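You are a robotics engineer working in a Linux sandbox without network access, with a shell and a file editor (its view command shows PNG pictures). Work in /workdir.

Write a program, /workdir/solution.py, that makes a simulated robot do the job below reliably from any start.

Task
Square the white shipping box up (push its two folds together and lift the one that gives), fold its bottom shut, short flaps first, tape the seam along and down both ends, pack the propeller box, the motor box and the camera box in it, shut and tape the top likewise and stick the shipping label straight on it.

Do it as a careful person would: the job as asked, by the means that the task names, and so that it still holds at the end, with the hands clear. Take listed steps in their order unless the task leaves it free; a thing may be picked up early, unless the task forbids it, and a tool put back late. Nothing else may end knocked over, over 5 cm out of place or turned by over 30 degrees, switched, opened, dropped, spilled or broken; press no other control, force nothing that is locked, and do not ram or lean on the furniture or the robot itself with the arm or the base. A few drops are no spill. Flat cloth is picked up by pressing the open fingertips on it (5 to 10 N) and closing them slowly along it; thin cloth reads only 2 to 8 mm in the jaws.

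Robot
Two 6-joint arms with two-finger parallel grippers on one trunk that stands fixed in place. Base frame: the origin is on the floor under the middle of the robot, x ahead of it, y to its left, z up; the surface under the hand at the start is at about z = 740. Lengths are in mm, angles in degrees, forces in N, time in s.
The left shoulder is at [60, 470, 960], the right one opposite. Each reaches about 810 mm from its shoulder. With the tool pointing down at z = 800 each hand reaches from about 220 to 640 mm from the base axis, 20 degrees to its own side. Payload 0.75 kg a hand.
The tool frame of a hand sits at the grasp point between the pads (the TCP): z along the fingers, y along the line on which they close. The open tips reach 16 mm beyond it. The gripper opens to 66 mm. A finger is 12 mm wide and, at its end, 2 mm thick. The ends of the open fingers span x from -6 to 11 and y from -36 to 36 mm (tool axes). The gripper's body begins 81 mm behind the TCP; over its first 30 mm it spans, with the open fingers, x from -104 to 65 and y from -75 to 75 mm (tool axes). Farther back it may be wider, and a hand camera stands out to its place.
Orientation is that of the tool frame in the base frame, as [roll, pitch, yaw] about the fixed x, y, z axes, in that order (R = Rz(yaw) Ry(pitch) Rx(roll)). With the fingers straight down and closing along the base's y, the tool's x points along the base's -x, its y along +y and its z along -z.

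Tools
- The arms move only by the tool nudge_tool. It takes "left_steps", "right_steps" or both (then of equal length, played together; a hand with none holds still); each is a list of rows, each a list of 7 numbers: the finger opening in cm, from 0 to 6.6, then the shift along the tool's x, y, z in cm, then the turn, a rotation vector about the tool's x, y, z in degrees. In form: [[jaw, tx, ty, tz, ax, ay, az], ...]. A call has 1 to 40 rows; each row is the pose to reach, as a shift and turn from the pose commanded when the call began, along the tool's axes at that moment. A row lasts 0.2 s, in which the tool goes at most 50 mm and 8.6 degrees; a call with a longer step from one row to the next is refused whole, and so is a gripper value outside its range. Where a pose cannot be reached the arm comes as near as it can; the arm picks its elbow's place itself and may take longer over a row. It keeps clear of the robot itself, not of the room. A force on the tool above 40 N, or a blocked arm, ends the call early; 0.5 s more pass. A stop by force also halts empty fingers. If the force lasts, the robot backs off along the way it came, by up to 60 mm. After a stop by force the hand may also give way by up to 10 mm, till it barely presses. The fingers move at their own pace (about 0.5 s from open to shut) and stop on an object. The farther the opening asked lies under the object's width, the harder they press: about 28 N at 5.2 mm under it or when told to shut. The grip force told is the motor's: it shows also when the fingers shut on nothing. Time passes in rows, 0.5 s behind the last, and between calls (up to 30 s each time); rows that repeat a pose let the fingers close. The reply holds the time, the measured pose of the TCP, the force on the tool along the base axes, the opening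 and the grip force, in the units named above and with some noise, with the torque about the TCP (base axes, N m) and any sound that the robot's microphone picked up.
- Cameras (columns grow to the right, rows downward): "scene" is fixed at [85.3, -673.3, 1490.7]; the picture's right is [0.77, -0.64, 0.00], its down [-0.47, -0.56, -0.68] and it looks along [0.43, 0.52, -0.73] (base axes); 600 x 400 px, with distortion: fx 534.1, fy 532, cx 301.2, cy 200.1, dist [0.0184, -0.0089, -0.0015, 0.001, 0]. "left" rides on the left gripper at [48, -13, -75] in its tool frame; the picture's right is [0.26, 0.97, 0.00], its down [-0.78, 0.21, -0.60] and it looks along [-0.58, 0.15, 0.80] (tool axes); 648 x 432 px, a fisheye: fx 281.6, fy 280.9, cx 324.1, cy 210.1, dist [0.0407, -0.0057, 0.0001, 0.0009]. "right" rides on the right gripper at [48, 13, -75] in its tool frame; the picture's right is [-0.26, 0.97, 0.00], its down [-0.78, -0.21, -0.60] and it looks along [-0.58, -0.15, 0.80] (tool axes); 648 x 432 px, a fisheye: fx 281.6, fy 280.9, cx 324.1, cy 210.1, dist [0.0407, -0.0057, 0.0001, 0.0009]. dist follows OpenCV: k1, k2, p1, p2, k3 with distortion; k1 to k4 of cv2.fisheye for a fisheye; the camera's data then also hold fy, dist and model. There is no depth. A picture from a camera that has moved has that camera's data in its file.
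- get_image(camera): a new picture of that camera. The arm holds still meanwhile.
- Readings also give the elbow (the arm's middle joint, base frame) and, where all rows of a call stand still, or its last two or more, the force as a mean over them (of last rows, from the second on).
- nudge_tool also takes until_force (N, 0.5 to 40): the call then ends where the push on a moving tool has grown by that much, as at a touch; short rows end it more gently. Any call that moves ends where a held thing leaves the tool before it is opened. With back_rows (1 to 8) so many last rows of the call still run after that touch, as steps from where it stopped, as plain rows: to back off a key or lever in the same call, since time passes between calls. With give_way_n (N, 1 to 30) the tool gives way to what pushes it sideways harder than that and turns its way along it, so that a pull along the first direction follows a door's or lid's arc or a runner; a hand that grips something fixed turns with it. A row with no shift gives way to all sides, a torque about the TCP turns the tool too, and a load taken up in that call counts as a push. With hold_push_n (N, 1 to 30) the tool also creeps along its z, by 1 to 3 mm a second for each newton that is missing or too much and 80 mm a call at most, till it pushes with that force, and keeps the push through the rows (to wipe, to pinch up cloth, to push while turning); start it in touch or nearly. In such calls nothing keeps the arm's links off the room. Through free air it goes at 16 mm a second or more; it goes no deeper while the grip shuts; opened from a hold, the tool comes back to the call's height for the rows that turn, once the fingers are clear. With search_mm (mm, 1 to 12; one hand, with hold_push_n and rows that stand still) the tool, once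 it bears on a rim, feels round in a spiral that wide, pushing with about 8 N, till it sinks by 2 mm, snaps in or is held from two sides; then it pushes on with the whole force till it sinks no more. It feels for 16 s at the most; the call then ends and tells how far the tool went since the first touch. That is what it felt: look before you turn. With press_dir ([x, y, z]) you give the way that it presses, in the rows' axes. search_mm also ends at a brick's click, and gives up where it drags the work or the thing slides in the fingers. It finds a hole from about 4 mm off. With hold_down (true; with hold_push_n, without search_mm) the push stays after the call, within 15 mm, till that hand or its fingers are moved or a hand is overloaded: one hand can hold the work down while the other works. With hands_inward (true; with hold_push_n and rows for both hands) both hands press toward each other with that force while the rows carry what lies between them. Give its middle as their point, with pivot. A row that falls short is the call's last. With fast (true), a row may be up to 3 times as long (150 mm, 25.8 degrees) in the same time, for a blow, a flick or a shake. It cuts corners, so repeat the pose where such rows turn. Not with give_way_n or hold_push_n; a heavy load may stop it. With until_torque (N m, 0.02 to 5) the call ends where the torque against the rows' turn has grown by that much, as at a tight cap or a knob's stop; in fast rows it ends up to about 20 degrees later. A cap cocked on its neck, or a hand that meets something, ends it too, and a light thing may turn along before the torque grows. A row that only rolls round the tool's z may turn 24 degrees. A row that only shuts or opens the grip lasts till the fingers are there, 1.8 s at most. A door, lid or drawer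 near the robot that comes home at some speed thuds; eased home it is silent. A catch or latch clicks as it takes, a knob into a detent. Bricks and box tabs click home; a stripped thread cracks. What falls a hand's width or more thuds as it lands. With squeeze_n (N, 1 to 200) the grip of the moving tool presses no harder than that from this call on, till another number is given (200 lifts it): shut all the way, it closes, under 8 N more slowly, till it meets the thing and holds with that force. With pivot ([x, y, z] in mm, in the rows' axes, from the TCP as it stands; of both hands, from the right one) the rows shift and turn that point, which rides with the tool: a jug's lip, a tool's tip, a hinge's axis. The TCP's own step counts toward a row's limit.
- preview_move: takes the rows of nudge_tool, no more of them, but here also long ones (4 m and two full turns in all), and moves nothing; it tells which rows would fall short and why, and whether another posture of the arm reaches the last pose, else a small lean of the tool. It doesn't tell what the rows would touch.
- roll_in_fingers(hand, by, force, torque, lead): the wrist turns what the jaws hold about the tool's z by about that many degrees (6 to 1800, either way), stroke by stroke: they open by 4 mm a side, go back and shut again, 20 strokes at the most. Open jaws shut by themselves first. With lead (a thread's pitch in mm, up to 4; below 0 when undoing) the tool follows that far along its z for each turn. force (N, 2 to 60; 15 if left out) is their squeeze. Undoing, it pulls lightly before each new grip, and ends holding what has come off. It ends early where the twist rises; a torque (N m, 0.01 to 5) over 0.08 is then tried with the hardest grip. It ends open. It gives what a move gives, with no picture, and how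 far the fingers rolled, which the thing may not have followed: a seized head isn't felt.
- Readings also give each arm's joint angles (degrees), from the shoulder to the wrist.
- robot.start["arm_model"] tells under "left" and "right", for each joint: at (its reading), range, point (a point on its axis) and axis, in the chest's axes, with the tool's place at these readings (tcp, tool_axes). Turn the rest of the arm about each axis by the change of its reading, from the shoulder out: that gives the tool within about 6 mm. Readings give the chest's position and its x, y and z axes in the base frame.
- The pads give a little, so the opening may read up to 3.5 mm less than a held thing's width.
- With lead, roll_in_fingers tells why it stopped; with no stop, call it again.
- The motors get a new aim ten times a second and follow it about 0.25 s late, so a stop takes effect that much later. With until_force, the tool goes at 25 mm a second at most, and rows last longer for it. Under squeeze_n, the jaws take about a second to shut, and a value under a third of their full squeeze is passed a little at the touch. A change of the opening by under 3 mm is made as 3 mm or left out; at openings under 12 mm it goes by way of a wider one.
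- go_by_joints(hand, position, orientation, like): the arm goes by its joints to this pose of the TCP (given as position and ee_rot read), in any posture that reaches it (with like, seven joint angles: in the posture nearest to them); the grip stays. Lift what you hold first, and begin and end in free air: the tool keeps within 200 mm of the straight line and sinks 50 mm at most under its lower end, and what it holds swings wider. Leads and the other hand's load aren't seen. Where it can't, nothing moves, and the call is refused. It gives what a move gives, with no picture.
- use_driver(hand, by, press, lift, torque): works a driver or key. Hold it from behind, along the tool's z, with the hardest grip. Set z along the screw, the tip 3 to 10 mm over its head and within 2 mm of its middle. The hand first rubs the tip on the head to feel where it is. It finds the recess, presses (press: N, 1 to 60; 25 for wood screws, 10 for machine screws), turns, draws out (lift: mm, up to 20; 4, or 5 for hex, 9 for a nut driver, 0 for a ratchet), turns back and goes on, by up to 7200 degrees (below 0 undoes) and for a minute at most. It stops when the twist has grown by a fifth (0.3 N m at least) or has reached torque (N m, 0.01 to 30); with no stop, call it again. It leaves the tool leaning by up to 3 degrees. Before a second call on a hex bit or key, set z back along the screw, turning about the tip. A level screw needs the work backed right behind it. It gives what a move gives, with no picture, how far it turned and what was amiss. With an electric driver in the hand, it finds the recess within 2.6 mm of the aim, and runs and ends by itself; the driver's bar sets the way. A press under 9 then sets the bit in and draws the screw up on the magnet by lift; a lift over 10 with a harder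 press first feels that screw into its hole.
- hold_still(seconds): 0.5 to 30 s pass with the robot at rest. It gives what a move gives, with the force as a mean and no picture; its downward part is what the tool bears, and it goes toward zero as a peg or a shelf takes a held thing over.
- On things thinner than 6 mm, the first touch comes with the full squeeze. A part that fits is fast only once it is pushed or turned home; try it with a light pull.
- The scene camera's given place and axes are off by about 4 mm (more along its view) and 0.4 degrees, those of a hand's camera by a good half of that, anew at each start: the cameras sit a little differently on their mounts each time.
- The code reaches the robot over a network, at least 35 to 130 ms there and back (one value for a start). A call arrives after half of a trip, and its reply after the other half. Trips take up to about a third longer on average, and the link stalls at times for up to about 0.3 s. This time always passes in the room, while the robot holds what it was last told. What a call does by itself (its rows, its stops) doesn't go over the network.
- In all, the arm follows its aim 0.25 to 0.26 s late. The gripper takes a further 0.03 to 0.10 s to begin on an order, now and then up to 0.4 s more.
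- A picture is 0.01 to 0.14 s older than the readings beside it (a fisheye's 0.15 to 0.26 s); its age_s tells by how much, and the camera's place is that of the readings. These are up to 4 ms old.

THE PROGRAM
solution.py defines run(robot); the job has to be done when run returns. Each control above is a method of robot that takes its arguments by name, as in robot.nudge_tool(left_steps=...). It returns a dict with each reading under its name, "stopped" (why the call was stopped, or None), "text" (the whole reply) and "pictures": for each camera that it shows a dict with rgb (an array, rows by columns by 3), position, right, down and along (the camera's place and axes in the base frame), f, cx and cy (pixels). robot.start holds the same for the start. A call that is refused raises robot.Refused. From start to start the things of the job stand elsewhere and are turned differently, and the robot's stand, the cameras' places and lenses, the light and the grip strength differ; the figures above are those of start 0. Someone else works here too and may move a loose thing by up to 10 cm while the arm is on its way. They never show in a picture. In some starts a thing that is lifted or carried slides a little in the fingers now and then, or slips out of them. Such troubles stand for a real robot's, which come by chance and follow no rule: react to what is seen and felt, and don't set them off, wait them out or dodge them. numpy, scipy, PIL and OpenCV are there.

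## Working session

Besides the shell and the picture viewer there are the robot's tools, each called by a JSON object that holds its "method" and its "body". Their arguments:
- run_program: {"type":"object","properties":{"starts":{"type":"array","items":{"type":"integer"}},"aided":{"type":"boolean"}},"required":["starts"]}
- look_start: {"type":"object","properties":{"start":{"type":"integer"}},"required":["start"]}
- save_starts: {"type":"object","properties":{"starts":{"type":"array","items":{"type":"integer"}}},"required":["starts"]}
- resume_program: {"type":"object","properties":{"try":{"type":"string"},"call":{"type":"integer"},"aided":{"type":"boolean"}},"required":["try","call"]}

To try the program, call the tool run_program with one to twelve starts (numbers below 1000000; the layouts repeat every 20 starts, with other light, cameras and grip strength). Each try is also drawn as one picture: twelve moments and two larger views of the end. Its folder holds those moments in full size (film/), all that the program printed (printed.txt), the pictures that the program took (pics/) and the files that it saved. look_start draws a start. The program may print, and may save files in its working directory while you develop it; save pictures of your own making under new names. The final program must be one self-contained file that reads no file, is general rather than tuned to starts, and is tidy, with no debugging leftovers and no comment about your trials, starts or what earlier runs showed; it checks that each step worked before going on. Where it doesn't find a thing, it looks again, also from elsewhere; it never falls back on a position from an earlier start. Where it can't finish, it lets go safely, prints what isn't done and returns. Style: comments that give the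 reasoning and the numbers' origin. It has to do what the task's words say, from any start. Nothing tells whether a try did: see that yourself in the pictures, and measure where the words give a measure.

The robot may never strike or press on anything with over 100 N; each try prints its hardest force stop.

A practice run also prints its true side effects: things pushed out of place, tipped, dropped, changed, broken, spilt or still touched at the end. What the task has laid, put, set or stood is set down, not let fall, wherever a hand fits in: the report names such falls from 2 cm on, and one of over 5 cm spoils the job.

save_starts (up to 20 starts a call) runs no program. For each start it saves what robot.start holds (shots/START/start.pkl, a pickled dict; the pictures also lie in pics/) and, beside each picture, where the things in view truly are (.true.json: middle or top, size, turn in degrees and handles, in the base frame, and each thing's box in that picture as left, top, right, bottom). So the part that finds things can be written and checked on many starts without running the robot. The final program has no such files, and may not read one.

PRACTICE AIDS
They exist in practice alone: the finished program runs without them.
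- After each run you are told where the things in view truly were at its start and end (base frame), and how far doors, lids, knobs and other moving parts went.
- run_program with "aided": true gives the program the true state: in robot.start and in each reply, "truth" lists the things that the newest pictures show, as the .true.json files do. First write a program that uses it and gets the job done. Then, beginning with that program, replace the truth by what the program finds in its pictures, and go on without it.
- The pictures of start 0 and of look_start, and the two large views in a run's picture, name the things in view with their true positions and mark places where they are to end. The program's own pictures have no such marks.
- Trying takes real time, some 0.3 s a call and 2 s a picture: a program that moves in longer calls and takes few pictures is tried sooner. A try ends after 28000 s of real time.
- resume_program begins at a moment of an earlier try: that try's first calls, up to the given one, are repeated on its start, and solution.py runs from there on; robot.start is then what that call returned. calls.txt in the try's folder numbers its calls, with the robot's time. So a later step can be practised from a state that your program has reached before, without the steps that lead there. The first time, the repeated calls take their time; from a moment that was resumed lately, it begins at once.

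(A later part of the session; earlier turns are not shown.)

```bash
cd /workdir; cat src/geo.py src/bot.py
```

```text
import time
import cv2
import numpy as np
from scipy.optimize import least_squares
from scipy.spatial.transform import Rotation

X, Y, Z = np.eye(3)
HANDS = ("left", "right")
TABLE = 740.0


def vec(*v):
    return np.array(v, float)


def unit(v):
    v = np.asarray(v, float)
    return v / np.linalg.norm(v)


def rot(axis, deg):
    return cv2.Rodrigues(unit(axis) * np.radians(deg))[0]


def rotv(v):
    """Rotation matrix of a rotation vector in degrees."""
    return cv2.Rodrigues(np.radians(np.asarray(v, float)))[0]


def logr(R):
    return Rotation.from_matrix(R).as_rotvec(degrees=True)


def pose(p=(0, 0, 0), R=None):
    T = np.eye(4)
    T[:3, 3] = p
    if R is not None:
        T[:3, :3] = R
    return T


def inv(T):
    return pose(-T[:3, :3].T @ T[:3, 3], T[:3, :3].T)


def apply(T, pts):
    return np.asarray(pts, float) @ T[:3, :3].T + T[:3, 3]


def axes_zx(z, x):
    z = unit(z)
    x = unit(np.asarray(x, float) - z * np.dot(x, z))
    return np.column_stack([x, np.cross(z, x), z])


def blend(A, B, s):
    return pose(A[:3, 3] + s * (B[:3, 3] - A[:3, 3]),
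                A[:3, :3] @ rotv(s * logr(A[:3, :3].T @ B[:3, :3])))


def gap(A, B):
    """Distance (mm) and angle (degrees) between two poses."""
    return (np.linalg.norm(A[:3, 3] - B[:3, 3]),
            np.linalg.norm(logr(A[:3, :3].T @ B[:3, :3])))


def shifted(T, d):
    return pose(T[:3, 3] + np.asarray(d, float), T[:3, :3])


def wrap(a, period=360.0):
    return (a + period / 2) % period - period / 2


# Link lengths as they follow from robot.start["arm_model"]; the left arm is the right one's mirror.
SHOULDER = {"left": vec(60, 470, 960), "right": vec(60, -470, 960)}
MIRROR = {"left": vec(-1, 1, 1, -1, 1, -1), "right": np.ones(6)}
UPPER, FORE, HAND = vec(59.55, 0, 300), 300.0, 199.7
# The joints' ranges less a reserve for sag, friction and zero errors; elbow and wrist stay clear of being straight.
Q_MIN, Q_MAX = vec(-120, -95, 22, -168, 10, -168), vec(120, 68, 168, 168, 121, 168)


def ry(deg):
    c, s = np.cos(np.radians(deg)), np.sin(np.radians(deg))
    return np.array([[c, 0, s], [0, 1, 0], [-s, 0, c]])


def rz(deg):
    c, s = np.cos(np.radians(deg)), np.sin(np.radians(deg))
    return np.array([[c, -s, 0], [s, c, 0], [0, 0, 1]])


def chain(hand, q):
    """Tool pose, and a point on and the direction of each joint's axis."""
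    R1 = rz(q[0])
    R2 = R1 @ ry(q[1])
    R3 = R2 @ ry(q[2])
    R4 = R3 @ rz(q[3])
    R6 = R4 @ ry(q[4]) @ rz(q[5])
    s = SHOULDER[hand]
    e = s + R2 @ UPPER
    w = e + R3[:, 2] * FORE
    return (pose(w + R6[:, 2] * HAND, R6), np.array([s, s, e, w, w, w]),
            np.array([Z, R1[:, 1], R1[:, 1], R3[:, 2], R4[:, 1], R6[:, 2]]))


def fk(hand, q):
    return chain(hand, q)[0]


def ik(hand, T, flipped=False):
    """Elbow-up joint angles for a tool pose. The wrist bends one way only, so no path crosses its singularity."""
    w = T[:3, 3] - T[:3, 2] * HAND - SHOULDER[hand]
    q1 = np.degrees(np.arctan2(w[1], w[0]))
    d, a = np.linalg.norm(w), np.linalg.norm(UPPER)
    bend = np.arccos(np.clip((d * d - a * a - FORE ** 2) / (2 * a * FORE), -1, 1))
    lean = np.arctan2(np.hypot(w[0], w[1]), w[2]) - np.arctan2(FORE * np.sin(bend), a + FORE * np.cos(bend))
    off = np.arctan2(UPPER[0], UPPER[2])
    q2, q3 = np.degrees(lean - off), np.degrees(bend + off)
    W = (rz(q1) @ ry(q2 + q3)).T @ T[:3, :3]
    sign = -1 if flipped else 1
    q4 = np.degrees(np.arctan2(sign * W[1, 2], sign * W[0, 2]))
    q5 = sign * np.degrees(np.arccos(np.clip(W[2, 2], -1, 1)))
    V = (rz(q4) @ ry(q5)).T @ W
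    return vec(q1, q2, q3, q4, q5, np.degrees(np.arctan2(V[1, 0], V[0, 0])))


def project(cam, pose_cam, pts):
    """Pixels of base-frame points; NaN for those that the lens does not show."""
    p = apply(inv(pose_cam), np.atleast_2d(pts))
    k = cam["dist"]
    if cam["model"] == "fisheye":
        r = np.maximum(np.hypot(p[:, 0], p[:, 1]), 1e-9)
        t = np.arctan2(r, p[:, 2])
        t2 = t * t
        s = t * (1 + t2 * (k[0] + t2 * (k[1] + t2 * (k[2] + t2 * k[3])))) / r
        x, y = p[:, 0] * s, p[:, 1] * s
    else:
        z = np.maximum(p[:, 2], 1.0)
        a, b = np.clip(p[:, 0] / z, -1.5, 1.5), np.clip(p[:, 1] / z, -1.5, 1.5)
        r2 = a * a + b * b
        s = 1 + r2 * (k[0] + r2 * (k[1] + r2 * k[4]))
        x = a * s + 2 * k[2] * a * b + k[3] * (r2 + 2 * a * a)
        y = b * s + k[2] * (r2 + 2 * b * b) + 2 * k[3] * a * b
    return np.column_stack([cam["f"] * x + cam["cx"], cam["fy"] * y + cam["cy"]])


def rays(cam, pose_cam, px):
    px = np.asarray(px, float).reshape(-1, 1, 2)
    K = np.array([[cam["f"], 0, cam["cx"]], [0, cam["fy"], cam["cy"]], [0, 0, 1]])
    undistort = cv2.fisheye.undistortPoints if cam["model"] == "fisheye" else cv2.undistortPoints
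    n = undistort(px, K, np.asarray(cam["dist"], float)).reshape(-1, 2)
    d = np.column_stack([n, np.ones(len(n))])
    return d / np.linalg.norm(d, axis=1, keepdims=True) @ pose_cam[:3, :3].T


def told_pose(cam):
    R = np.column_stack([cam["right"], cam["down"], cam["along"]])
    u, _, vt = np.linalg.svd(R)
    return pose(cam["position"], u @ vt)




# A joint comes to rest short of its command: by its friction in the way it last turned, and by
# what its soft drive yields to a torque. Both were measured on the arms (degrees; degrees per N m).
FRICTION = vec(0.15, 0.5, 0.42, 0.19, 0.26, 0.2)
FRICTION_PER_NM = vec(0, 0.088, 0, 0, 0, 0)
YIELD_PER_NM = vec(0.3, 0.205, 0.085, 0.54, 0.25, 1.1)


def joint_torques(points, axes, at, force, last=5):
    """Torques (N m) that a force at a point puts on the joints up to `last`."""
    torques = np.einsum("ij,ij->i", np.cross(at - points, force), axes) / 1000
    torques[last + 1:] = 0
    return torques


class Arm:
    """One arm. Poses are true ones: the readings corrected by the joints' zero errors and the base's shift."""

    def __init__(self, hand):
        self.hand = hand
        self.zero, self.base = np.zeros(6), np.zeros(3)
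        self.q = self.cmd = self.goal = None
        self.way, self.trim, self.push = np.zeros(6), np.zeros(6), np.zeros(3)
        self.load, self.tip = None, np.zeros(3)
        self.jaw = 66.0

    def read(self, reply):
        h = self.hand
        self.told = pose(reply[h + "_position"], Rotation.from_euler("xyz", reply[h + "_ee_rot"], degrees=True).as_matrix())
        self.q = ik(h, self.told, flipped=reply[h + "_joint angles"][5] < 0)
        self.opening = reply[h + "_finger_gap"]

    def pose_at(self, q):
        return shifted(fk(self.hand, q + self.zero), self.base)

    def joints_at(self, T):
        return ik(self.hand, shifted(T, -self.base)) - self.zero

    @property
    def pose(self):
        return self.pose_at(self.q)

    def command(self, q, before, push):
        """The pose to command so that the joints come from `before` to q, pressing with `push` there."""
        self.way = np.where(np.abs(q - before) > 0.03, np.sign(q - before), self.way)
        T, points, axes = chain(self.hand, q)
        torque = sum(joint_torques(points, axes, at, -9.81 * kg * Z, last) for at, kg, last in (
            ((points[1] + points[2]) / 2, 0.8, 1), ((points[2] + points[3]) / 2, 0.7, 2),
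            (apply(T, [-12, 0, -110]), 0.9, 5)))
        torque -= joint_torques(points, axes, apply(T, self.tip), push)
        if self.load:
            torque += joint_torques(points, axes, apply(T, self.load[1]), -9.81 * self.load[0] * Z)
        friction = FRICTION + FRICTION_PER_NM * np.abs(torque)
        return fk(self.hand, q + self.way * friction - YIELD_PER_NM * torque + self.trim)


def subdivide(starts, paths, step, turn):
    """Cuts the hands' paths alike into pieces of at most `step` mm and `turn` degrees."""
    before, rows = dict(starts), {h: [] for h in paths}
    for k in range(len(next(iter(paths.values())))):
        n = max(int(np.ceil(max(np.array(gap(before[h], paths[h][k])) / [step, turn]) - 1e-6)) for h in paths) or 1
        for h in paths:
            rows[h] += [blend(before[h], paths[h][k], (i + 1) / n) for i in range(n)]
            before[h] = paths[h][k]
    return rows


class Bot:
    def __init__(self, robot):
        self.robot = robot
        self.left, self.right = Arm("left"), Arm("right")
        self.arms = {"left": self.left, "right": self.right}
        self.read(robot.start)

    def read(self, reply):
        self.reply = reply
        for arm in self.arms.values():
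            arm.read(reply)

    def take_over(self, *hands):
        """Rows count from the commanded pose, which no reading tells: command one that holds the arm where it is."""
        for h in hands:
            arm = self.arms[h]
            arm.way, arm.trim, arm.push = np.zeros(6), np.zeros(6), np.zeros(3)
            arm.cmd = arm.command(arm.q, arm.q, arm.push)
            try:
                self.read(self.robot.go_by_joints(
                    hand=h, position=arm.cmd[:3, 3].tolist(), like=np.insert(arm.q * MIRROR[h], 2, 0).tolist(),
                    orientation=Rotation.from_matrix(arm.cmd[:3, :3]).as_euler("xyz", degrees=True).tolist()))
            except self.robot.Refused as why:
                print("could not take the", h, "arm over:", why)
            arm.goal = arm.pose

    def send(self, commands, wait=1, **options):
        """Plays commanded poses. False if the robot stopped on the way."""
        rows = subdivide({h: self.arms[h].cmd for h in commands}, commands, 49, 8.5)
        rows = {h: r + r[-1:] * wait for h, r in rows.items()}
        for first in range(0, len(next(iter(rows.values()))), 40):
            steps = {}
            for h in rows:
                arm = self.arms[h]
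                shifts = [inv(arm.cmd) @ T for T in rows[h][first:first + 40]]
                steps[h + "_steps"] = [[arm.jaw / 10, *(D[:3, 3] / 10).tolist(), *logr(D[:3, :3]).tolist()] for D in shifts]
                arm.cmd = rows[h][first:first + 40][-1]
            self.read(self.robot.nudge_tool(**steps, **options))
            if self.reply["stopped"]:
                self.take_over(*rows)
                return False
        return True

    def follow(self, joint_rows, push=None, keep_trim=False, **options):
        """Takes the arms through rows of joint angles; `push` is reached within the first three rows."""
        commands = {}
        for h, rows in joint_rows.items():
            arm, wanted = self.arms[h], np.asarray((push or {}).get(h, np.zeros(3)), float)
            if not keep_trim:
                arm.trim = np.zeros(6)
            before, commands[h] = arm.q, []
            for k, q in enumerate(rows):
                share = min(1.0, (k + 1) / min(3, len(rows)))
                commands[h].append(arm.command(q, before, arm.push + share * (wanted - arm.push)))
                before = np.where(np.abs(q - before) > 0.03, q, before)
            arm.goal, arm.push = arm.pose_at(rows[-1]), wanted
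        return self.send(commands, **options)

    def move(self, left=None, right=None, step=25, turn=6, **options):
        """Moves the hands on straight lines through one pose each, or lists of as many poses."""
        paths = {h: p if isinstance(p, list) else [p] for h, p in zip(HANDS, (left, right)) if p is not None}
        rows = subdivide({h: self.arms[h].goal for h in paths}, paths, step, turn)
        return self.follow({h: [self.arms[h].joints_at(T) for T in rows[h]] for h in rows}, **options)

    def settle(self, *hands, tolerance=1.0, tries=5):
        """In free air: trims the command until the hands are where they were sent."""
        for _ in range(tries):
            commands = {}
            for h in hands:
                arm = self.arms[h]
                far, turned = gap(arm.pose, arm.goal)
                if far > tolerance or turned > 0.7 * tolerance:
                    q = arm.joints_at(arm.goal)
                    short = q - arm.q
                    arm.trim = arm.trim + np.where(short * arm.way > 0, 0.9, 0.4) * short * (np.abs(short) > 0.03)
                    commands[h] = [arm.command(q, arm.q, arm.push)]
            if not commands:
                break
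            self.send(commands, wait=0)

    def grip(self, left=None, right=None, **options):
        """Sets the jaws' openings (mm) with the hands still."""
        commands = {}
        for h, opening in zip(HANDS, (left, right)):
            if opening is not None:
                self.arms[h].jaw = opening
                commands[h] = [self.arms[h].cmd]
        self.send(commands, wait=2, **options)
```

```bash
cd /workdir; cat src/plan.py src/dev2.py
```

```text
class GiveUp(Exception):
    """A step cannot be done."""


def block(centre, yaw, size):
    return pose(centre, rz(yaw)), np.asarray(size, float) / 2


def leaflet_blocks(foot):
    """The leaflet's roof shape (193 deep, 420 wide, 265 high) as a stack of ever thinner slabs."""
    return [(foot @ pose([0, 0, 265 * (k + 0.5) / 6]), vec(96.5 * (1 - k / 6), 210, 265 / 12)) for k in range(6)]


def hand_balls(opening):
    """Balls (x, y, z, radius; tool axes) that cover rail, motor, camera, its bracket, wrist and fingers."""
    balls = [(0, y, -89, 24) for y in range(-56, 57, 28)]
    balls += [(-13, 0, -122, 35), (55, 13, -82, 18), (55, -13, -82, 18), (-50, 0, -120, 25),
              (-97, -22, -118, 30), (-97, 22, -118, 30), (-5, 0, -165, 38), (0, 0, -205, 38)]
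    for side in (1, -1):
        y = side * opening / 2
        balls += [(3, y + side * 2, 11, 5), (2, y + side * 5, -2, 9), (1, y + side * 9, -22, 16), (0, y + side * 13, -48, 25)]
    return np.array(balls, float)


def ball_gaps(balls, blocks):
    """Distance of each ball from the nearest block."""
    if not blocks:
        return np.full(len(balls), np.inf)
    frames, halves = np.array([b[0] for b in blocks]), np.array([b[1] for b in blocks])
    local = np.einsum("kji,knj->kni", frames[:, :3, :3], balls[None, :, :3] - frames[:, None, :3, 3])
    out = np.abs(local) - halves[:, None]
    distance = np.linalg.norm(np.maximum(out, 0), axis=2) + np.minimum(out.max(axis=2), 0)
    return distance.min(axis=0) - balls[:, 3]


class Mover(Bot):
    """Adds free travel that keeps clear of the room and of the other arm."""

    def __init__(self, robot):
        super().__init__(robot)
        # Table, the robot's own plate, the mast on it and the two arm bases.
        self.things = {"room": [block([500, 0, TABLE - 500], 0, [3000, 3000, 1000]), block([-115, 0, 783], 0, [600, 1400, 100]),
                                block([-150, 0, 1300], 0, [150, 200, 1000])]}
        self.held = {h: np.zeros((0, 4)) for h in HANDS}
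        self.chance = np.random.default_rng(0)

    def balls(self, hand, q):
        arm = self.arms[hand]
        T, points, _ = chain(hand, q + arm.zero)
        local = np.vstack([hand_balls(max(arm.opening, arm.jaw)), self.held[hand]])
        along = np.linspace(0, 1, 7)[:, None]
        links = np.vstack([points[1] + along[2:] * (points[2] - points[1]), points[2] + along[1:] * (points[3] - points[2])])
        balls = np.vstack([np.column_stack([apply(T, local[:, :3]), local[:, 3]]), np.column_stack([links, np.full(len(links), 36)])])
        balls[:, :3] += arm.base
        return balls

    def clearance(self, hand, q, other=None, without=()):
        """Least distance of an arm from the things, from its own base and from the other arm (at `other`, if given)."""
        if (q < Q_MIN).any() or (q > Q_MAX).any():
            return -99.0
        mate = HANDS[hand == "left"]
        balls, theirs = self.balls(hand, q), self.balls(mate, self.arms[mate].q if other is None else other)
        blocks = [b for name, group in self.things.items() if name not in without for b in group]
        apart = np.linalg.norm(balls[:, None, :3] - theirs[None, :, :3], axis=2) - balls[:, 3:] - theirs[:, 3]
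        base = ball_gaps(balls[:-11], [block(SHOULDER[hand] - 50 * Z, 0, [150, 150, 200])])
        return min(ball_gaps(balls, blocks).min(), apart.min() - 12, base.min())

    def route(self, hand, goal, margin=22.0, without=()):
        """Joint-space waypoints to `goal`; near its ends a route need be no clearer than the ends are."""
        start = self.arms[hand].q
        ends = [(q, self.clearance(hand, np.clip(q, Q_MIN, Q_MAX), without=without)) for q in (start, goal)]
        weights = vec(1, 1, 0.8, 0.35, 0.4, 0.25)

        def free(a, b):
            n = int(np.abs((b - a) * weights).sum() / 2.0) + 1
            for k in sorted(range(1, n + 1), key=lambda k: (k * 0.618) % 1):
                q = a + (b - a) * k / n
                need = min([margin] + [room - 1.5 + 1.2 * np.abs((q - end) * weights).sum() for end, room in ends])
                if self.clearance(hand, np.clip(q, Q_MIN, Q_MAX), without=without) < need:
                    return False
            return True

        if free(start, goal):
            return [start, goal]
        # Two trees grow toward each other from both ends (RRT-Connect), then the path is cut short.
        low = np.maximum(np.minimum(start, goal) - vec(30, 45, 45, 40, 40, 25), Q_MIN)
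        high = np.minimum(np.maximum(start, goal) + vec(30, 15, 45, 40, 40, 25), Q_MAX)
        trees = [[(start, None)], [(goal, None)]]
        for count in range(1500):
            grow, meet = trees[count % 2], trees[1 - count % 2]
            sample = self.chance.uniform(low, high)
            near = min(grow, key=lambda node: np.abs((node[0] - sample) * weights).sum())
            reach = self.chance.uniform(4, 40) / np.abs((near[0] - sample) * weights).sum()
            new = (near[0] + min(reach, 1) * (sample - near[0]), near)
            if not free(near[0], new[0]):
                continue
            grow.append(new)
            mate = min(meet, key=lambda node: np.abs((node[0] - new[0]) * weights).sum())
            if free(new[0], mate[0]):
                halves = [[], []]
                for node, half in zip((new, mate), halves):
                    while node:
                        half.append(node[0])
                        node = node[1]
                path = halves[count % 2][::-1] + halves[1 - count % 2]
                for _ in range(30):
                    if len(path) > 2:
                        i, j = sorted(self.chance.choice(len(path) - 1, 2, replace=False))
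                        a, b = (path[k] + self.chance.uniform() * (path[k + 1] - path[k]) for k in (i, j))
                        if free(a, b):
                            path = path[:i + 1] + [a, b] + path[j + 1:]
                return path
        raise GiveUp(f"no free way for the {hand} arm")

    def travel(self, hand, T, step=35, turn=7, without=(), **options):
        arm = self.arms[hand]
        goal = arm.joints_at(T)
        if gap(arm.pose_at(goal), T)[0] > 1 or (goal < Q_MIN).any() or (goal > Q_MAX).any():
            raise GiveUp(f"the {hand} arm cannot reach {T[:3, 3].round()} {goal.round()}")
        path = self.route(hand, goal, without=without)
        fine = [a + (b - a) * s for a, b in zip(path, path[1:]) for s in np.linspace(0, 1, int(np.abs(b - a).max()) + 2)[1:]]
        rows, last = [], fk(hand, arm.q)
        for q, after in zip(fine, fine[1:]):
            far, turned = gap(last, fk(hand, after))
            if far > step or turned > turn or np.abs(after - (rows[-1] if rows else arm.q)).max() > 9:
                rows.append(q)
                last = fk(hand, q)
        return self.follow({hand: rows + [goal]}, **options)


import pickle
_out = open('out.txt', 'w')
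_print = print
def print(*a):
    _print(*a, file=_out, flush=True)
np.set_printoptions(precision=1, suppress=True, linewidth=200)
KNOWN={10: {'left': [1.66,-0.51,0.55,-5.38,-1.62,-1.7, -3.3,3.7,-0.3], 'right': [0.15,-0.3,0.6,-0.6,0.73,1.5, 5.2,0.9,0]}}
class Count:
    def __init__(s, r): s.r = r; s.start = r.start; s.n = 0; s.Refused = r.Refused
    def __getattr__(s, k):
        f = getattr(s.r, k)
        def g(**kw):
            s.n += 1; r = f(**kw)
            extra = [l for l in r.get('text', '').split('\n') if l and not l.startswith(('t:', 'left_', 'right_', 'chest', 'left joints', 'right joints', 'stopped in')) and 'stops so far' not in l] if k != 'get_image' else []
            if r.get('stopped') or extra: print('call', s.n, 'STOP', (r.get('stopped') or '')[:110], [e[:140] for e in extra])
            return r
        return g
class Dev(Mover):
    def __init__(s, robot, cal=KNOWN[10], state=None):
        super().__init__(Count(robot)); s.log = []; s.truth = {}; s.things.update(leaflet=leaflet_blocks(pose([774, -245, 740], rz(0))), feeder=[block([541, 85, 778], 0, [130, 125, 76])], gun=[block([419, -566, 769], 10, [307, 125, 58])])
        for h, a in s.arms.items():
            a.zero, a.base = np.array(cal[h][:6]), np.array(cal[h][6:9])
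        if state is None: s.take_over(*HANDS)
        else:
            for h, d in pickle.load(open('/workdir/runs/%s/state%d.pkl' % state, 'rb')).items(): s.arms[h].__dict__.update(d)
            s.robot.n = state[1]
    @property
    def n(s): return s.robot.n
    def mark(s, tag=''):
        pickle.dump({h: a.__dict__ for h, a in s.arms.items()}, open('state%d.pkl' % s.n, 'wb')); print('MARK', s.n, tag)
    def follow(s, rows, **kw):
        for h, R in rows.items():
            a = s.arms[h]; q0 = a.q
            for q in R:
                if (q < Q_MIN-3).any() or (q > Q_MAX+2).any() or np.abs(q-q0).max() > 30: print('WARN', s.n, h, q0.round(), q.round(), a.pose_at(q)[:3, 3].round()); break
                q0 = q
        return super().follow(rows, **kw)
    def look(s, c='scene'):
        r = s.robot.get_image(camera=c); p = r['pictures'][c]; T = told_pose(p)
        if c != 'scene': T = s.arms[c].pose @ inv(s.arms[c].told) @ T
        s.truth = {x['name'].replace('white shipping ', ''): x for x in r.get('truth') or []}
        s.log.append(dict(n=s.n, cam=c, pic={k: v for k, v in p.items() if k != 'rgb'}, truth=s.truth, camT=T, q={h: a.q for h, a in s.arms.items()}, true={h: a.pose for h, a in s.arms.items()}))
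        p['T'] = T; return p
    def save(s): pickle.dump(s.log, open('log.pkl', 'wb'))
    def say(s, h, tag=''):
        r = s.reply; a = s.arms[h]; T = a.pose
        print(s.n, tag, h[0], 'p', T[:3, 3], 'err', T[:3, 3]-a.goal[:3, 3], logr(T[:3,:3]@a.goal[:3,:3].T), 'F', np.round(r.get(h+'_mean force', r[h+'_force'])), 'gap', a.opening)
    def box(s, tag='', cam='scene'):
        s.look(cam); t = s.truth; b = t.get('box', {})
        print(s.n, tag, 'BOX', b.get('centre'), b.get('yaw'), 'tilt', b.get('tilt'), 'in', t.get('box inside',{}).get('top'), ' '.join(''.join(w[0] for w in k.split()[1:3]).upper()+'=%.0f'%v['now'] for k, v in sorted(t.items()) if 'now' in v))
MOUNT = {'left': pose([48, -13, -75], axes_zx([-0.58, 0.15, 0.80], [0.26, 0.97, 0])),
         'right': pose([48, 13, -75], axes_zx([-0.58, -0.15, 0.80], [-0.26, 0.97, 0]))}
def down(p, yaw=0, tilt=0): return pose(p, rz(yaw) @ ry(180 - tilt))
def tool(p, z, x): return pose(p, axes_zx(z, x))
def lean(az, t): return rz(az) @ vec(np.sin(np.radians(t)), 0, -np.cos(np.radians(t)))
def tipx(p, z, x, xo=3.5, yo=0):
    R = axes_zx(z, x); return pose(np.asarray(p, float) - R @ [xo, yo, 16], R)
def view(h, eye, tgt, dn=-Z, off=-14):
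    eye = np.array(eye, float); z = unit(np.array(tgt, float) - eye)
    return pose(eye, axes_zx(z, np.cross(dn, z)) @ rot(X, off)) @ inv(MOUNT[h])
def pickplace(b, h, x, to, yaw2):
    b.arms[h].jaw = 66
    for dz in (130, 50):
        yaw = wrap(x['yaw'], 180 if x['name'] != 'motor box' else 90)
        if yaw < -80 and h == 'left': yaw += 180
        P = down(np.array(x['centre'])+[0,0,4], yaw); Q = down([*to, P[2,3]], yaw2)
        b.move(**{h: shifted(P,[0,0,dz])}); b.look(h); x = b.truth.get(x['name'], x)
    b.move(**{h: P}, step=10); b.grip(**{h: 0}); b.say(h)
    b.move(**{h: [shifted(P,[0,0,90]), shifted(Q,[0,0,90]), shifted(Q,[0,0,15])]}); b.move(**{h: Q}, step=5); b.grip(**{h: 66}); b.move(**{h: shifted(Q,[0,0,120])})
def ang(b):
    t = b.truth; return next((t[k]['now'] for k in ('box left wall', 'box right wall') if k in t), None)
def gunpose(p, az, phi):
    """roller centre at p, travel azimuth az, the surface below at angle phi in the gun"""
    t = rz(az) @ X
    return pose(p, np.column_stack([-Z, -t, np.cross(Z, t)]) @ rz(-phi))
GR = pose([-176, 34.5, -9], axes_zx(-Z, -X))   # tool in roller frame
def standing(b, cam='scene'):
    """centre, yaw of the long walls (direction B->A), corner angle of the box standing upside down"""
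    b.look(cam); t = b.truth; th = ang(b)
    print(b.n, {k[4:]: v['centre'] for k, v in t.items() if k.endswith('wall') or k == 'box'}, t.get('box', {}).get('yaw'), t.get('box', {}).get('tilt'))
    return t
def state(b, cam='scene'):
    """box frame (origin on the table; y along the long walls toward the left wall) and corner angle, from the truth"""
    b.look(cam); t = b.truth; th = ang(b); W = {k[4:] or 'front wall': np.array(v['centre'], float) for k, v in t.items() if k.endswith('wall') or k == 'box'}
    return W, th
def frame(b, cam='scene'):
    W, th = state(b, cam); t = b.truth
    if 'box' in t: R = rz(t['box']['yaw']+90); c = W['front wall'] + R @ (75*rz(th) @ -Y + 1.75*X + 3*Y)
    else: R = rz(np.degrees(np.arctan2(*(W['left wall']-W['right wall'])[[1, 0]]))-90); c = (W['left wall']+W['right wall'])/2
    print(b.n, 'frame', c, round(np.degrees(np.arctan2(R[1,0], R[0,0])), 1), th)
    return pose([c[0], c[1], 0], R), th
def rollerframe(g): return pose(g['centre'], rz(g['yaw'])) @ pose([137, -51, 0])
GUN_BALLS = np.array([[*apply(inv(GR), p), r] for p, r in [((-102+28*np.cos(a), 58+28*np.sin(a), 0), 36) for a in np.arange(0, 6.2, 1.05)] + [((0, 0, 12), 18), ((0, 0, -12), 18), ((-25, 15, 0), 32), ((-60, 20, 0), 30), ((-270, 34, 0), 20), ((-240, 34, 0), 20), ((-210, 34, 0), 20), ((-140, 34, 0), 20)]])
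def holdgun(b): b.right.load = (0.45, apply(inv(GR), [-105, 45, 0])); b.held['right'] = GUN_BALLS; b.things.pop('gun', None)
def gunrep(b, tag, cam='scene'):
    b.box(tag, cam); g = b.truth.get('blue tape gun'); I = inv(b.right.pose)
    if g: print('   gun', g['centre'], g['yaw'], g.get('tilt'), 'in tool', apply(I, g['centre']), 'nominal', apply(inv(GR), [-137, 51, 0]), 'handle', apply(I, g['handles'][0]))
    for k, v in b.truth.items():
        if 'tape' in k and 'gun' not in k: print(v)
def grasp(x, z, tau, flip=True):
    """tool in the roller frame; TCP at truth-frame (x, z), fingers leaning toward the head by tau"""
    return pose([x-137, 34.0, z], axes_zx(lean(0, tau), X if flip else -X))
def inhand(b, H0, cam='scene', tag=''):
    """tool in the roller frame, from the truth's centre and handle"""
    b.look(cam); g = b.truth['blue tape gun']; I = inv(b.right.pose); c, hd = apply(I, g['centre']), apply(I, g['handles'][0])
    R0 = H0[:3, :3].T; n0 = R0 @ unit([93.4, 17.3, 0]); n = unit(c-hd); w = np.cross(n0, n); R = rotv(np.degrees(w*np.arcsin(np.linalg.norm(w))/max(np.linalg.norm(w), 1e-9))) @ R0
    T = pose(c, R) @ pose([137, -51, 0]); D = H0 @ T; print(b.n, tag, 'roller off', D[:3, 3], 'turn', logr(D[:3, :3]), 'tcp', apply(inv(pose(c, R)), [0, 0, 0]), 'gap', b.right.opening, b.reply['right_grip_force'])
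    return inv(T)
def holdgun(b, H): 
    b.right.load = (0.45, apply(inv(H), [-115, 48, 0])); B = GUN_BALLS.copy(); B[:, :3] = apply(inv(H) @ GR, B[:, :3]); b.held['right'] = B; b.things.pop('gun', None)
DRY = False
def near(b, h, without=('box',)):
    B = b.balls(h, b.arms[h].q); m = HANDS[h == 'left']; O = b.balls(m, b.arms[m].q); out = []
    for name, g in b.things.items():
        if name not in without:
            d = ball_gaps(B, g); k = d.argmin()
            if d[k] < 25: out.append('%s:%.0f(b%d)' % (name, d[k], k))
    d = np.linalg.norm(B[:, None, :3]-O[None, :, :3], axis=2)-B[:, 3:]-O[:, 3]; i, j = np.unravel_index(d.argmin(), d.shape)
    if d.min() < 40: out.append('mate:%.0f(b%d/b%d)' % (d.min(), i, j))
    return ' '.join(out)
def preview(b, h, poses):
    a = b.arms[h]; rows = []
    for T in poses:
        D = inv(a.cmd) @ fk(h, a.joints_at(T)); rows.append([a.jaw/10, *(D[:3, 3]/10).tolist(), *logr(D[:3, :3]).tolist()])
    r = b.robot.r.preview_move(**{h+'_steps': rows}); b.robot.n += 1; return r['text'] if isinstance(r, dict) else r
```

```bash
cd /workdir; cat src/acts0.py src/acts1.py src/acts2.py src/e41.py
```

```text
def both(f, *a): return dict(left=f(1, *a), right=f(-1, *a))
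def boxblocks(b, F, top): b.things['box'] = [(F @ pose([0, 0, (top+740)/2]), vec(80, 115, (top-740)/2))]
def crease_short(b, F, zt, gap_=31):
    def P(s, h, z): return F @ tipx([20, s*(110-h+33), zt-4+z], lean(0, 12), -X)
    def arc(s, A, r=52): return [P(s, r*np.sin(np.radians(a))-np.interp(a, [0, 60, 90], [20, 8, 6]), r*np.cos(np.radians(a))+3.5*np.sin(np.radians(a))) for a in A]
    b.left.jaw = b.right.jaw = 66
    for h, s in zip(HANDS, (1, -1)): b.travel(h, P(s, -32, 100))
    b.move(**both(P, -32, 55)); b.move(**both(arc, np.arange(0, 91, 7.5)))
    h = 33+gap_/2-3.5; b.move(**both(P, h, -38), step=8); b.grip(gap_, gap_); b.box('pinch'); b.grip(66, 66); b.move(**both(P, h, 100), step=15); b.box('rest')
def fold_long(b, F, zt, a0=0):
    def S(s, a, r=60, out=0):   # s=+1: left hand on the +x flap
        a_ = np.radians(a); off = np.interp(a, [0, 60, 90], [8, 6, 3.5]) + out
        p = vec(s*(75 - r*np.sin(a_) + off*np.cos(a_)), 0, zt + r*np.cos(a_) + off*np.sin(a_))
        az = 215 if s > 0 else 35
        return F @ tipx(p, lean(az, np.interp(a, [0, 90], [42, 52])), -rz(az) @ X, 0)
    def Fo(s, a): return F[:3, :3] @ (np.interp(a, [0, 30, 90], [0, 7, 9]) * vec(-s*np.cos(np.radians(a)), 0, -np.sin(np.radians(a))))
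    b.left.jaw = b.right.jaw = 0
    for h, s in zip(HANDS, (1, -1)): b.travel(h, S(s, 0, 66, out=22))
    b.move(**both(S, 0, 60, 3))
    for top in (20, 55, 92):
        A = np.linspace(a0, top, 7); b.move(left=[S(1, a) for a in A], right=[S(-1, a) for a in A], push={'left': Fo(1, top), 'right': Fo(-1, top)}); b.box(top); a0 = top
        print('clear', b.clearance('left', b.left.q, None, ['box']))
    A = np.arange(90, 19, -10); b.move(left=[S(1, a) for a in A], right=[S(-1, a) for a in A]); b.box('rest')
def hold_flaps(b, F, zt):
    K = lambda z: F @ tipx([0, 85, zt+z], lean(-90, 38), Y, -2)
    b.left.jaw = 62; b.travel('left', K(85)); b.move(left=K(62)); b.settle('left'); b.move(left=K(25), step=8, push={'left': -14*Z}); b.box('half')
    b.left.jaw = 40; b.move(left=K(3.5), step=5, push={'left': -20*Z}); b.box('held'); b.say('left')
def fetch_gun(b, H):
    b.right.jaw = 38; b.travel('right', down([400, -570, 930], 5)); b.look('right'); P = rollerframe(b.truth['blue tape gun']) @ H
    b.travel('right', shifted(P, [0, 0, 70])); b.settle('right'); b.move(right=P, step=10, keep_trim=True); b.settle('right'); b.grip(right=0)
    holdgun(b, H); b.move(right=shifted(P, [0, 0, 100]), step=12); inhand(b, H, 'right')
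def put_gun(b, H, centre=(421, -575, 769), yaw=7):
    P = rollerframe(dict(centre=centre, yaw=yaw)) @ H
    b.travel('right', shifted(P, [0, 0, 70])); b.settle('right'); b.move(right=shifted(P, [0, 0, 8]), step=12, keep_trim=True)
    b.right.load = None; b.move(right=P, step=3, keep_trim=True); b.grip(right=40); b.held['right'] = np.zeros((0, 4)); b.right.tip = np.zeros(3)
    b.move(right=shifted(P, [0, 0, 70]), step=12); b.things['gun'] = [block([419, -566, 769], 10, [307, 125, 58])]
def flip(b, F0, F1, h0=86, force=15):
    S0, S1 = F0 @ pose([0, 0, 920-h0]), F1 @ pose([0, 0, 740+h0])
    mid = pose([315, 15, 995], blend(S0, S1, 0.5)[:3, :3])
    def hands(S, roll, tilt, ln, out=0):
        t = np.radians(tilt); z = vec(-np.cos(t), 0, -np.sin(t))
        L = S @ pose(R=rot(X, roll)) @ tipx([78.5+out+5.5*abs(np.sin(t)), 0, 0], z, vec(-np.sin(t), 0, np.cos(t)))
        d = lean(-30, ln); return L, S @ tipx([-78.5-out-3, 0, 0], d, -Z)
    def go(rows, f=force, **kw):
        P = [hands(*r) for r in rows]; a = rows[-1][0][:3, 0]
        return b.move(left=[p[0] for p in P], right=[p[1] for p in P], push={'left': -f*a, 'right': f*a}, **kw)
    def tell(tag): b.box(tag); b.say('left'); b.say('right')
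    b.left.jaw, b.right.jaw = 66, 0; b.left.tip = b.right.tip = vec(3.5, 0, 16); t0, t1, sg = 50, 35, -1
    for h, T in zip(HANDS, hands(S0, 0, t0, 45, 25)): b.travel(h, T)
    b.settle(*HANDS); go([(S0, 0, t0, 45, 0)], 0, step=5, keep_trim=True); go([(S0, 0, t0, 45, 0)]*3, keep_trim=True); tell('squeezed')
    def way(S, u): return shifted(blend(S, mid, u*u), [0, 0, (u-u*u)*(mid[2, 3]-S[2, 3])])
    for U in ([0.15], np.linspace(0.15, 1, 7)[1:]):
        go([(way(S0, u), 0, t0*(1-u*u), 45+15*u) for u in U], step=10, turn=4); tell('up')
        if not DRY and b.truth['box inside']['top'][2] < 915: raise SystemExit
    go([(mid, sg*r, 0, 60) for r in np.arange(6, 91, 6)]); tell('90')
    go([(mid, sg*r, 0, 60) for r in np.arange(96, 181, 6)]); tell('180')
    go([(way(S1, u), sg*180, -t1*(1-u*u), 45+15*u) for u in np.linspace(1, 0.12, 7)], step=15, turn=4); tell('near')
    go([(shifted(S1, [0, 0, -3]), sg*180, -t1, 45)], step=4); tell('down')
    go([(shifted(S1, [0, 0, -3]), sg*180, -t1, 45)]*3, 0); go([(S1, sg*180, -t1, 45, 25)], 0, step=6); b.box('free')
def upright(b):
    b.look(); t = b.truth['box inside']; psi = wrap(t['yaw']+90-48, 180)+48; print(b.n, 'upright', t['top'], psi); return pose([*t['top'][:2], 0], rz(psi))
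def flare(b, F, top=68, zt=844.5):
    def P(s, x, z): return F @ tipx([s*(x+33), 0, zt+z], lean(-90*s, 12), s*Y)
    def arc(s, A, r=55): return [P(s, 75+r*np.sin(np.radians(a))-np.interp(a, [0, 60, 90], [0, 1, 0]), r*np.cos(np.radians(a))) for a in A]
    b.left.jaw = b.right.jaw = 66; b.left.tip = b.right.tip = vec(3.5, 0, 16)
    for h, s in zip(HANDS, (1, -1)): b.travel(h, P(s, 60, 98))
    b.move(**both(P, 60, 55), step=12); b.move(**both(P, 72, 55), step=6)
    f = lambda s, a: F[:3, :3] @ (8*vec(s*np.cos(np.radians(a)), 0, -np.sin(np.radians(a))))
    b.move(**both(arc, np.linspace(0, top/2, 6)), push=both(f, top/2), wait=0); b.move(**both(arc, np.linspace(top/2, top, 6)[1:]), push=both(f, top)); b.box('flared')
    b.move(**both(arc, np.linspace(top, 15, 6))); b.move(**both(P, 85, 98)); b.box('rest')
GOODS = {'propeller box': (140, 44, 30), 'motor box': (52, 52, 40), 'camera box': (70, 48, 34)}
def pack(b, F, name, h, sx, centre, off, roll=0, t=22):
    size = GOODS[name]; arm = b.arms[h]; arm.jaw = 66; arm.tip = np.zeros(3)
    Hh = pose([off, 0, size[2]/2-3], axes_zx(lean(0, t), -X))      # tool in the object's frame
    for again in (0, 1):
        b.look(h if again else 'scene'); x = b.truth.get(name) or KNOWN_GOODS[name]
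        cands = [pose(x['centre'], rz(x['yaw']+k)) @ Hh for k in ((0, 90, 180, 270) if name == 'motor box' else (0, 180))]
        P = max(cands, key=lambda T: min((arm.joints_at(T)-Q_MIN).min(), (Q_MAX-arm.joints_at(T)).min()))
        b.travel(h, shifted(P, [0, 0, 60]))
    b.settle(h); b.move(**{h: P}, step=10, keep_trim=True); b.settle(h); b.grip(**{h: 0}); b.say(h, 'gripped'); b.move(**{h: shifted(P, [0, 0, 70])}, step=15)
    b.held[h] = np.array([[*apply(inv(Hh), [d, 0, 0]), 32] for d in np.linspace(-size[0]/2+20, size[0]/2-20, 4)])
    Q = lambda z: F @ pose([centre[0], np.interp(z, [120, 180], [centre[1], 24]), 747+size[2]/2+z], rot(X, -roll) @ rz(0 if sx > 0 else 180)) @ Hh
    b.travel(h, Q(180)); b.settle(h); b.move(**{h: [Q(120), Q(100)]}, step=12, keep_trim=True); b.settle(h); b.box('half'); b.look(h)
    b.move(**{h: Q(3+22*abs(np.sin(np.radians(roll))))}, step=8, keep_trim=True); b.say(h, 'down'); b.box('down'); print('   ', b.truth.get(name, {}).get('centre'))
    b.grip(**{h: size[1]+10}); b.held[h] = np.zeros((0, 4)); b.move(**{h: [Q(120), Q(180)]}, step=15, keep_trim=True); b.box('out'); b.look(h)
    if name in b.truth: print('   in box', apply(inv(F), b.truth[name]['centre']), b.truth[name]['yaw'], b.truth[name].get('tilt'))
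KNOWN_GOODS = {'propeller box': dict(centre=[400, 288, 755], yaw=-90), 'motor box': dict(centre=[270, 201, 760], yaw=-90, name='motor box'), 'camera box': dict(centre=[270, 289, 757], yaw=0)}
def carry(b, F0, F1, z=885):
    def P(s, F, dz=0): return F @ pose([0, s*111.7, z+dz], axes_zx(lean(0, 0 if s > 0 else 20), -X))
    b.left.jaw = b.right.jaw = 40
    for h, s in zip(HANDS, (1, -1)): b.travel(h, P(s, F0, 60))
    b.settle(*HANDS); b.move(**both(P, F0), step=12, keep_trim=True); b.grip(0, 0); b.move(**both(P, F0, 12), step=6, keep_trim=True)
    b.move(**both(lambda s: [P(s, blend(F0, F1, u), 12) for u in np.linspace(0, 1, 8)[1:]]), keep_trim=True); b.move(**both(P, F1, -1), step=4, keep_trim=True); b.grip(30, 30); b.move(**both(P, F1, 60), step=15)
def fold_long(b, F, zt, a0=0):
    def S(s, a, r=60, out=0):   # s=+1: left hand on the +x flap
        a_ = np.radians(a); off = np.interp(a, [-35, 0, 60, 90], [11, 8, 6, 3.5]) + out
        p = vec(s*(75 - r*np.sin(a_) + off*np.cos(a_)), 0, zt + r*np.cos(a_) + off*np.sin(a_))
        az = 215 if s > 0 else 35
        return F @ tipx(p, lean(az, np.interp(a, [-35, 0, 90], [52, 42, 52])), -rz(az) @ X, 0)
    def Fo(s, a): return F[:3, :3] @ (np.interp(a, [-30, 0, 30, 90], [0, 4, 7, 9]) * vec(-s*np.cos(np.radians(a)), 0, -np.sin(np.radians(a))))
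    b.left.jaw = b.right.jaw = 0; b.left.tip = b.right.tip = vec(3.5, 0, 16)
    for h, s in zip(HANDS, (1, -1)): b.travel(h, S(s, a0, 62, out=24))
    b.move(**both(S, a0, 60, 3))
    for top in (20, 55, 92):
        A = np.linspace(a0, top, 7); b.move(left=[S(1, a) for a in A], right=[S(-1, a) for a in A], push={'left': Fo(1, top), 'right': Fo(-1, top)}); b.box(top); a0 = top
    A = np.arange(90, 19, -10); b.move(left=[S(1, a) for a in A], right=[S(-1, a) for a in A]); b.box('rest')
def tape(b, F, zt, H0):
    R = F[:3, :3]; b.right.tip = inv(H0)[:3, 3]
    def G(y, z, pitch, x=0): return F @ gunpose([x, y, zt+z], 90, -pitch) @ H0
    def rep(tag):
        b.box(tag); N = inv(F) @ b.right.pose @ inv(H0); print('      grip', N[:3, 3]-[0, 0, zt], near(b, 'right'))
    b.travel('right', G(-150, -55, -10)); b.settle('right'); b.move(right=G(-133, -55, -10), step=5, keep_trim=True); rep('near')
    P = {'right': R @ vec(0, 7, 0)}; b.move(right=[G(-122, -55, -10)]*3, push=P, keep_trim=True); rep('press')
    b.move(right=G(-122, 0, -5), step=5, push={'right': R @ vec(0, 7, 3)}, keep_trim=True); rep('up')
    for a in (30, 60, 90):
        n = vec(0, -np.cos(np.radians(a)), np.sin(np.radians(a))); p = vec(0, -112, 1.5) + 12*n
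        b.move(right=G(p[1], p[2], -5+a/4), step=4, turn=3, push={'right': R @ (-6*n + 3*np.cross(n, X))}, keep_trim=True, wait=0)
    rep('corner'); P = {'right': R @ vec(0, 3, -6)}
    b.move(right=G(-65, 14, 22), step=5, turn=3, push=P, keep_trim=True); rep('top'); b.mark('top')
    b.move(left=shifted(b.left.goal, [0, 0, 25]), step=8); b.left.jaw = 30
    K2 = lambda z: F @ tipx([62, -10, zt+z], lean(180, 48), X, -2)
    b.travel('left', K2(40)); b.move(left=K2(3.5), step=8, push={'left': -20*Z})
    b.move(right=G(106, 14, 60), step=6, turn=3, push=P, keep_trim=True); rep('edge')
    for a in (30, 60, 90):
        n = vec(0, np.sin(np.radians(a)), np.cos(np.radians(a))); p = vec(0, 112, 1.5) + 12*n
        b.move(right=G(p[1], p[2], 60), step=4, turn=3, push={'right': R @ (-6*n + 3*np.cross(n, X))}, wait=0, keep_trim=True)
    b.move(right=G(122, -55, 60), step=5, push={'right': R @ vec(0, -7, -3)}, keep_trim=True); rep('down')
    b.move(right=G(145, -55, 50), step=6); b.move(right=G(165, 40, 35), step=10); rep('snap')
    b.move(left=shifted(b.left.goal, [0, 0, 60]), step=12)
def slide(b, F0, F1, force=10, z=812):
    def hands(F, out=0, dz=0):
        return {h: F @ tipx([0, s*(113.5+out+4.5), z+dz], lean(-90*s, 35), Z) for h, s in zip(HANDS, (1, -1))}
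    def go(Fs, f, out=0, dz=0, **kw):
        P = [hands(F, out, dz) for F in Fs]; a = Fs[-1][:3, 1]
        return b.move(left=[p['left'] for p in P], right=[p['right'] for p in P], push={'left': -f*a, 'right': f*a}, keep_trim=True, **kw)
    b.left.jaw, b.right.jaw = 66, 66; b.left.tip = b.right.tip = vec(3.5, 0, 16)
    for h, T in hands(F0, 20).items(): b.travel(h, T)
    b.settle(*HANDS); go([F0], 0, step=5); go([F0]*3, force); go([F0], force, 0, 8, step=5); b.box('lifted')
    go([blend(F0, F1, u) for u in np.linspace(0, 1, 8)[1:]], force, 0, 8, step=15); go([F1], force, 0, -3, step=4); go([F1]*3, 0); go([F1], 0, 20, step=6); b.box('moved')
def lab(b, tag, cam='scene'):
    b.look(cam); t = b.truth.get('shipping label'); print(b.n, tag, t and {k: v for k, v in t.items() if k not in ('name', 'size')}, 'tip', apply(b.left.pose, [3.5, 0, 16]), b.left.opening)
SURVEY = {
    "left": [(-16, 21, 112, -89, 81, -38), (-21, 12, 104, -67, 60, -105), (-54, 38, 56, -2, 91, -95), (-67, 38, 65, 17, 87, 7),
             (-39, 43, 50, -41, 91, 40), (-84, 55, 46, 63, 96, 125), (-90, 25, 86, 65, 40, 146), (-91, 8, 116, 69, 64, 90),
             (-54, -6, 131, -18, 19, 87)],
    "right": [(-24, -22, 135, 34, 90, -54), (-23, -17, 144, 62, 49, 104), (-5, 16, 114, 60, 84, 70), (60, 48, 41, 5, 80, 136),
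              (61, 10, 109, -10, 34, 12), (68, -26, 152, -66, 36, -10), (45, 34, 74, -9, 111, -49), (70, 50, 52, -45, 113, -135), (97, 22, 104, -67, 78, -118)]}
HOME = {'left': down([300, 300, 1040], 0, -20), 'right': down([360, -500, 1040], 0, -15)}
def run(robot):
    b = Dev(robot, cal={h: [0]*9 for h in HANDS}); b.things = {'room': b.things['room']}; b.things['room'][2] = block([-260, 0, 1300], 0, [150, 200, 1000])
    b.things['x'] = [block([500, 0, 780], 0, [700, 1600, 100])]+[(f, h*[1, 3, 1]) for f, h in leaflet_blocks(pose([590, -150, 740]))]
    def look(c):
        b.look(c); b.log[-1]['opening'] = {h: a.opening for h, a in b.arms.items()}; b.log[-1]['told'] = {h: a.told for h, a in b.arms.items()}
    st = {k: v for k, v in robot.start.items() if k != 'pictures'}; st['pictures'] = {c: {k: v for k, v in p.items() if k != 'rgb'} for c, p in robot.start['pictures'].items()}
    pickle.dump(st, open('start.pkl', 'wb'))
    for h in HANDS: b.travel(h, HOME[h], step=45, turn=8); look(h)
    look('scene')
    for h, extra in (('left', down([370, 130, 1050])), ('right', down([370, -200, 1060]))):
        b.travel(h, extra, step=45, turn=8); look(h)
        for q in SURVEY[h]: b.travel(h, fk(h, q), step=45, turn=8); look(h)
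        b.travel(h, HOME[h], step=45, turn=8)
    b.save()
```

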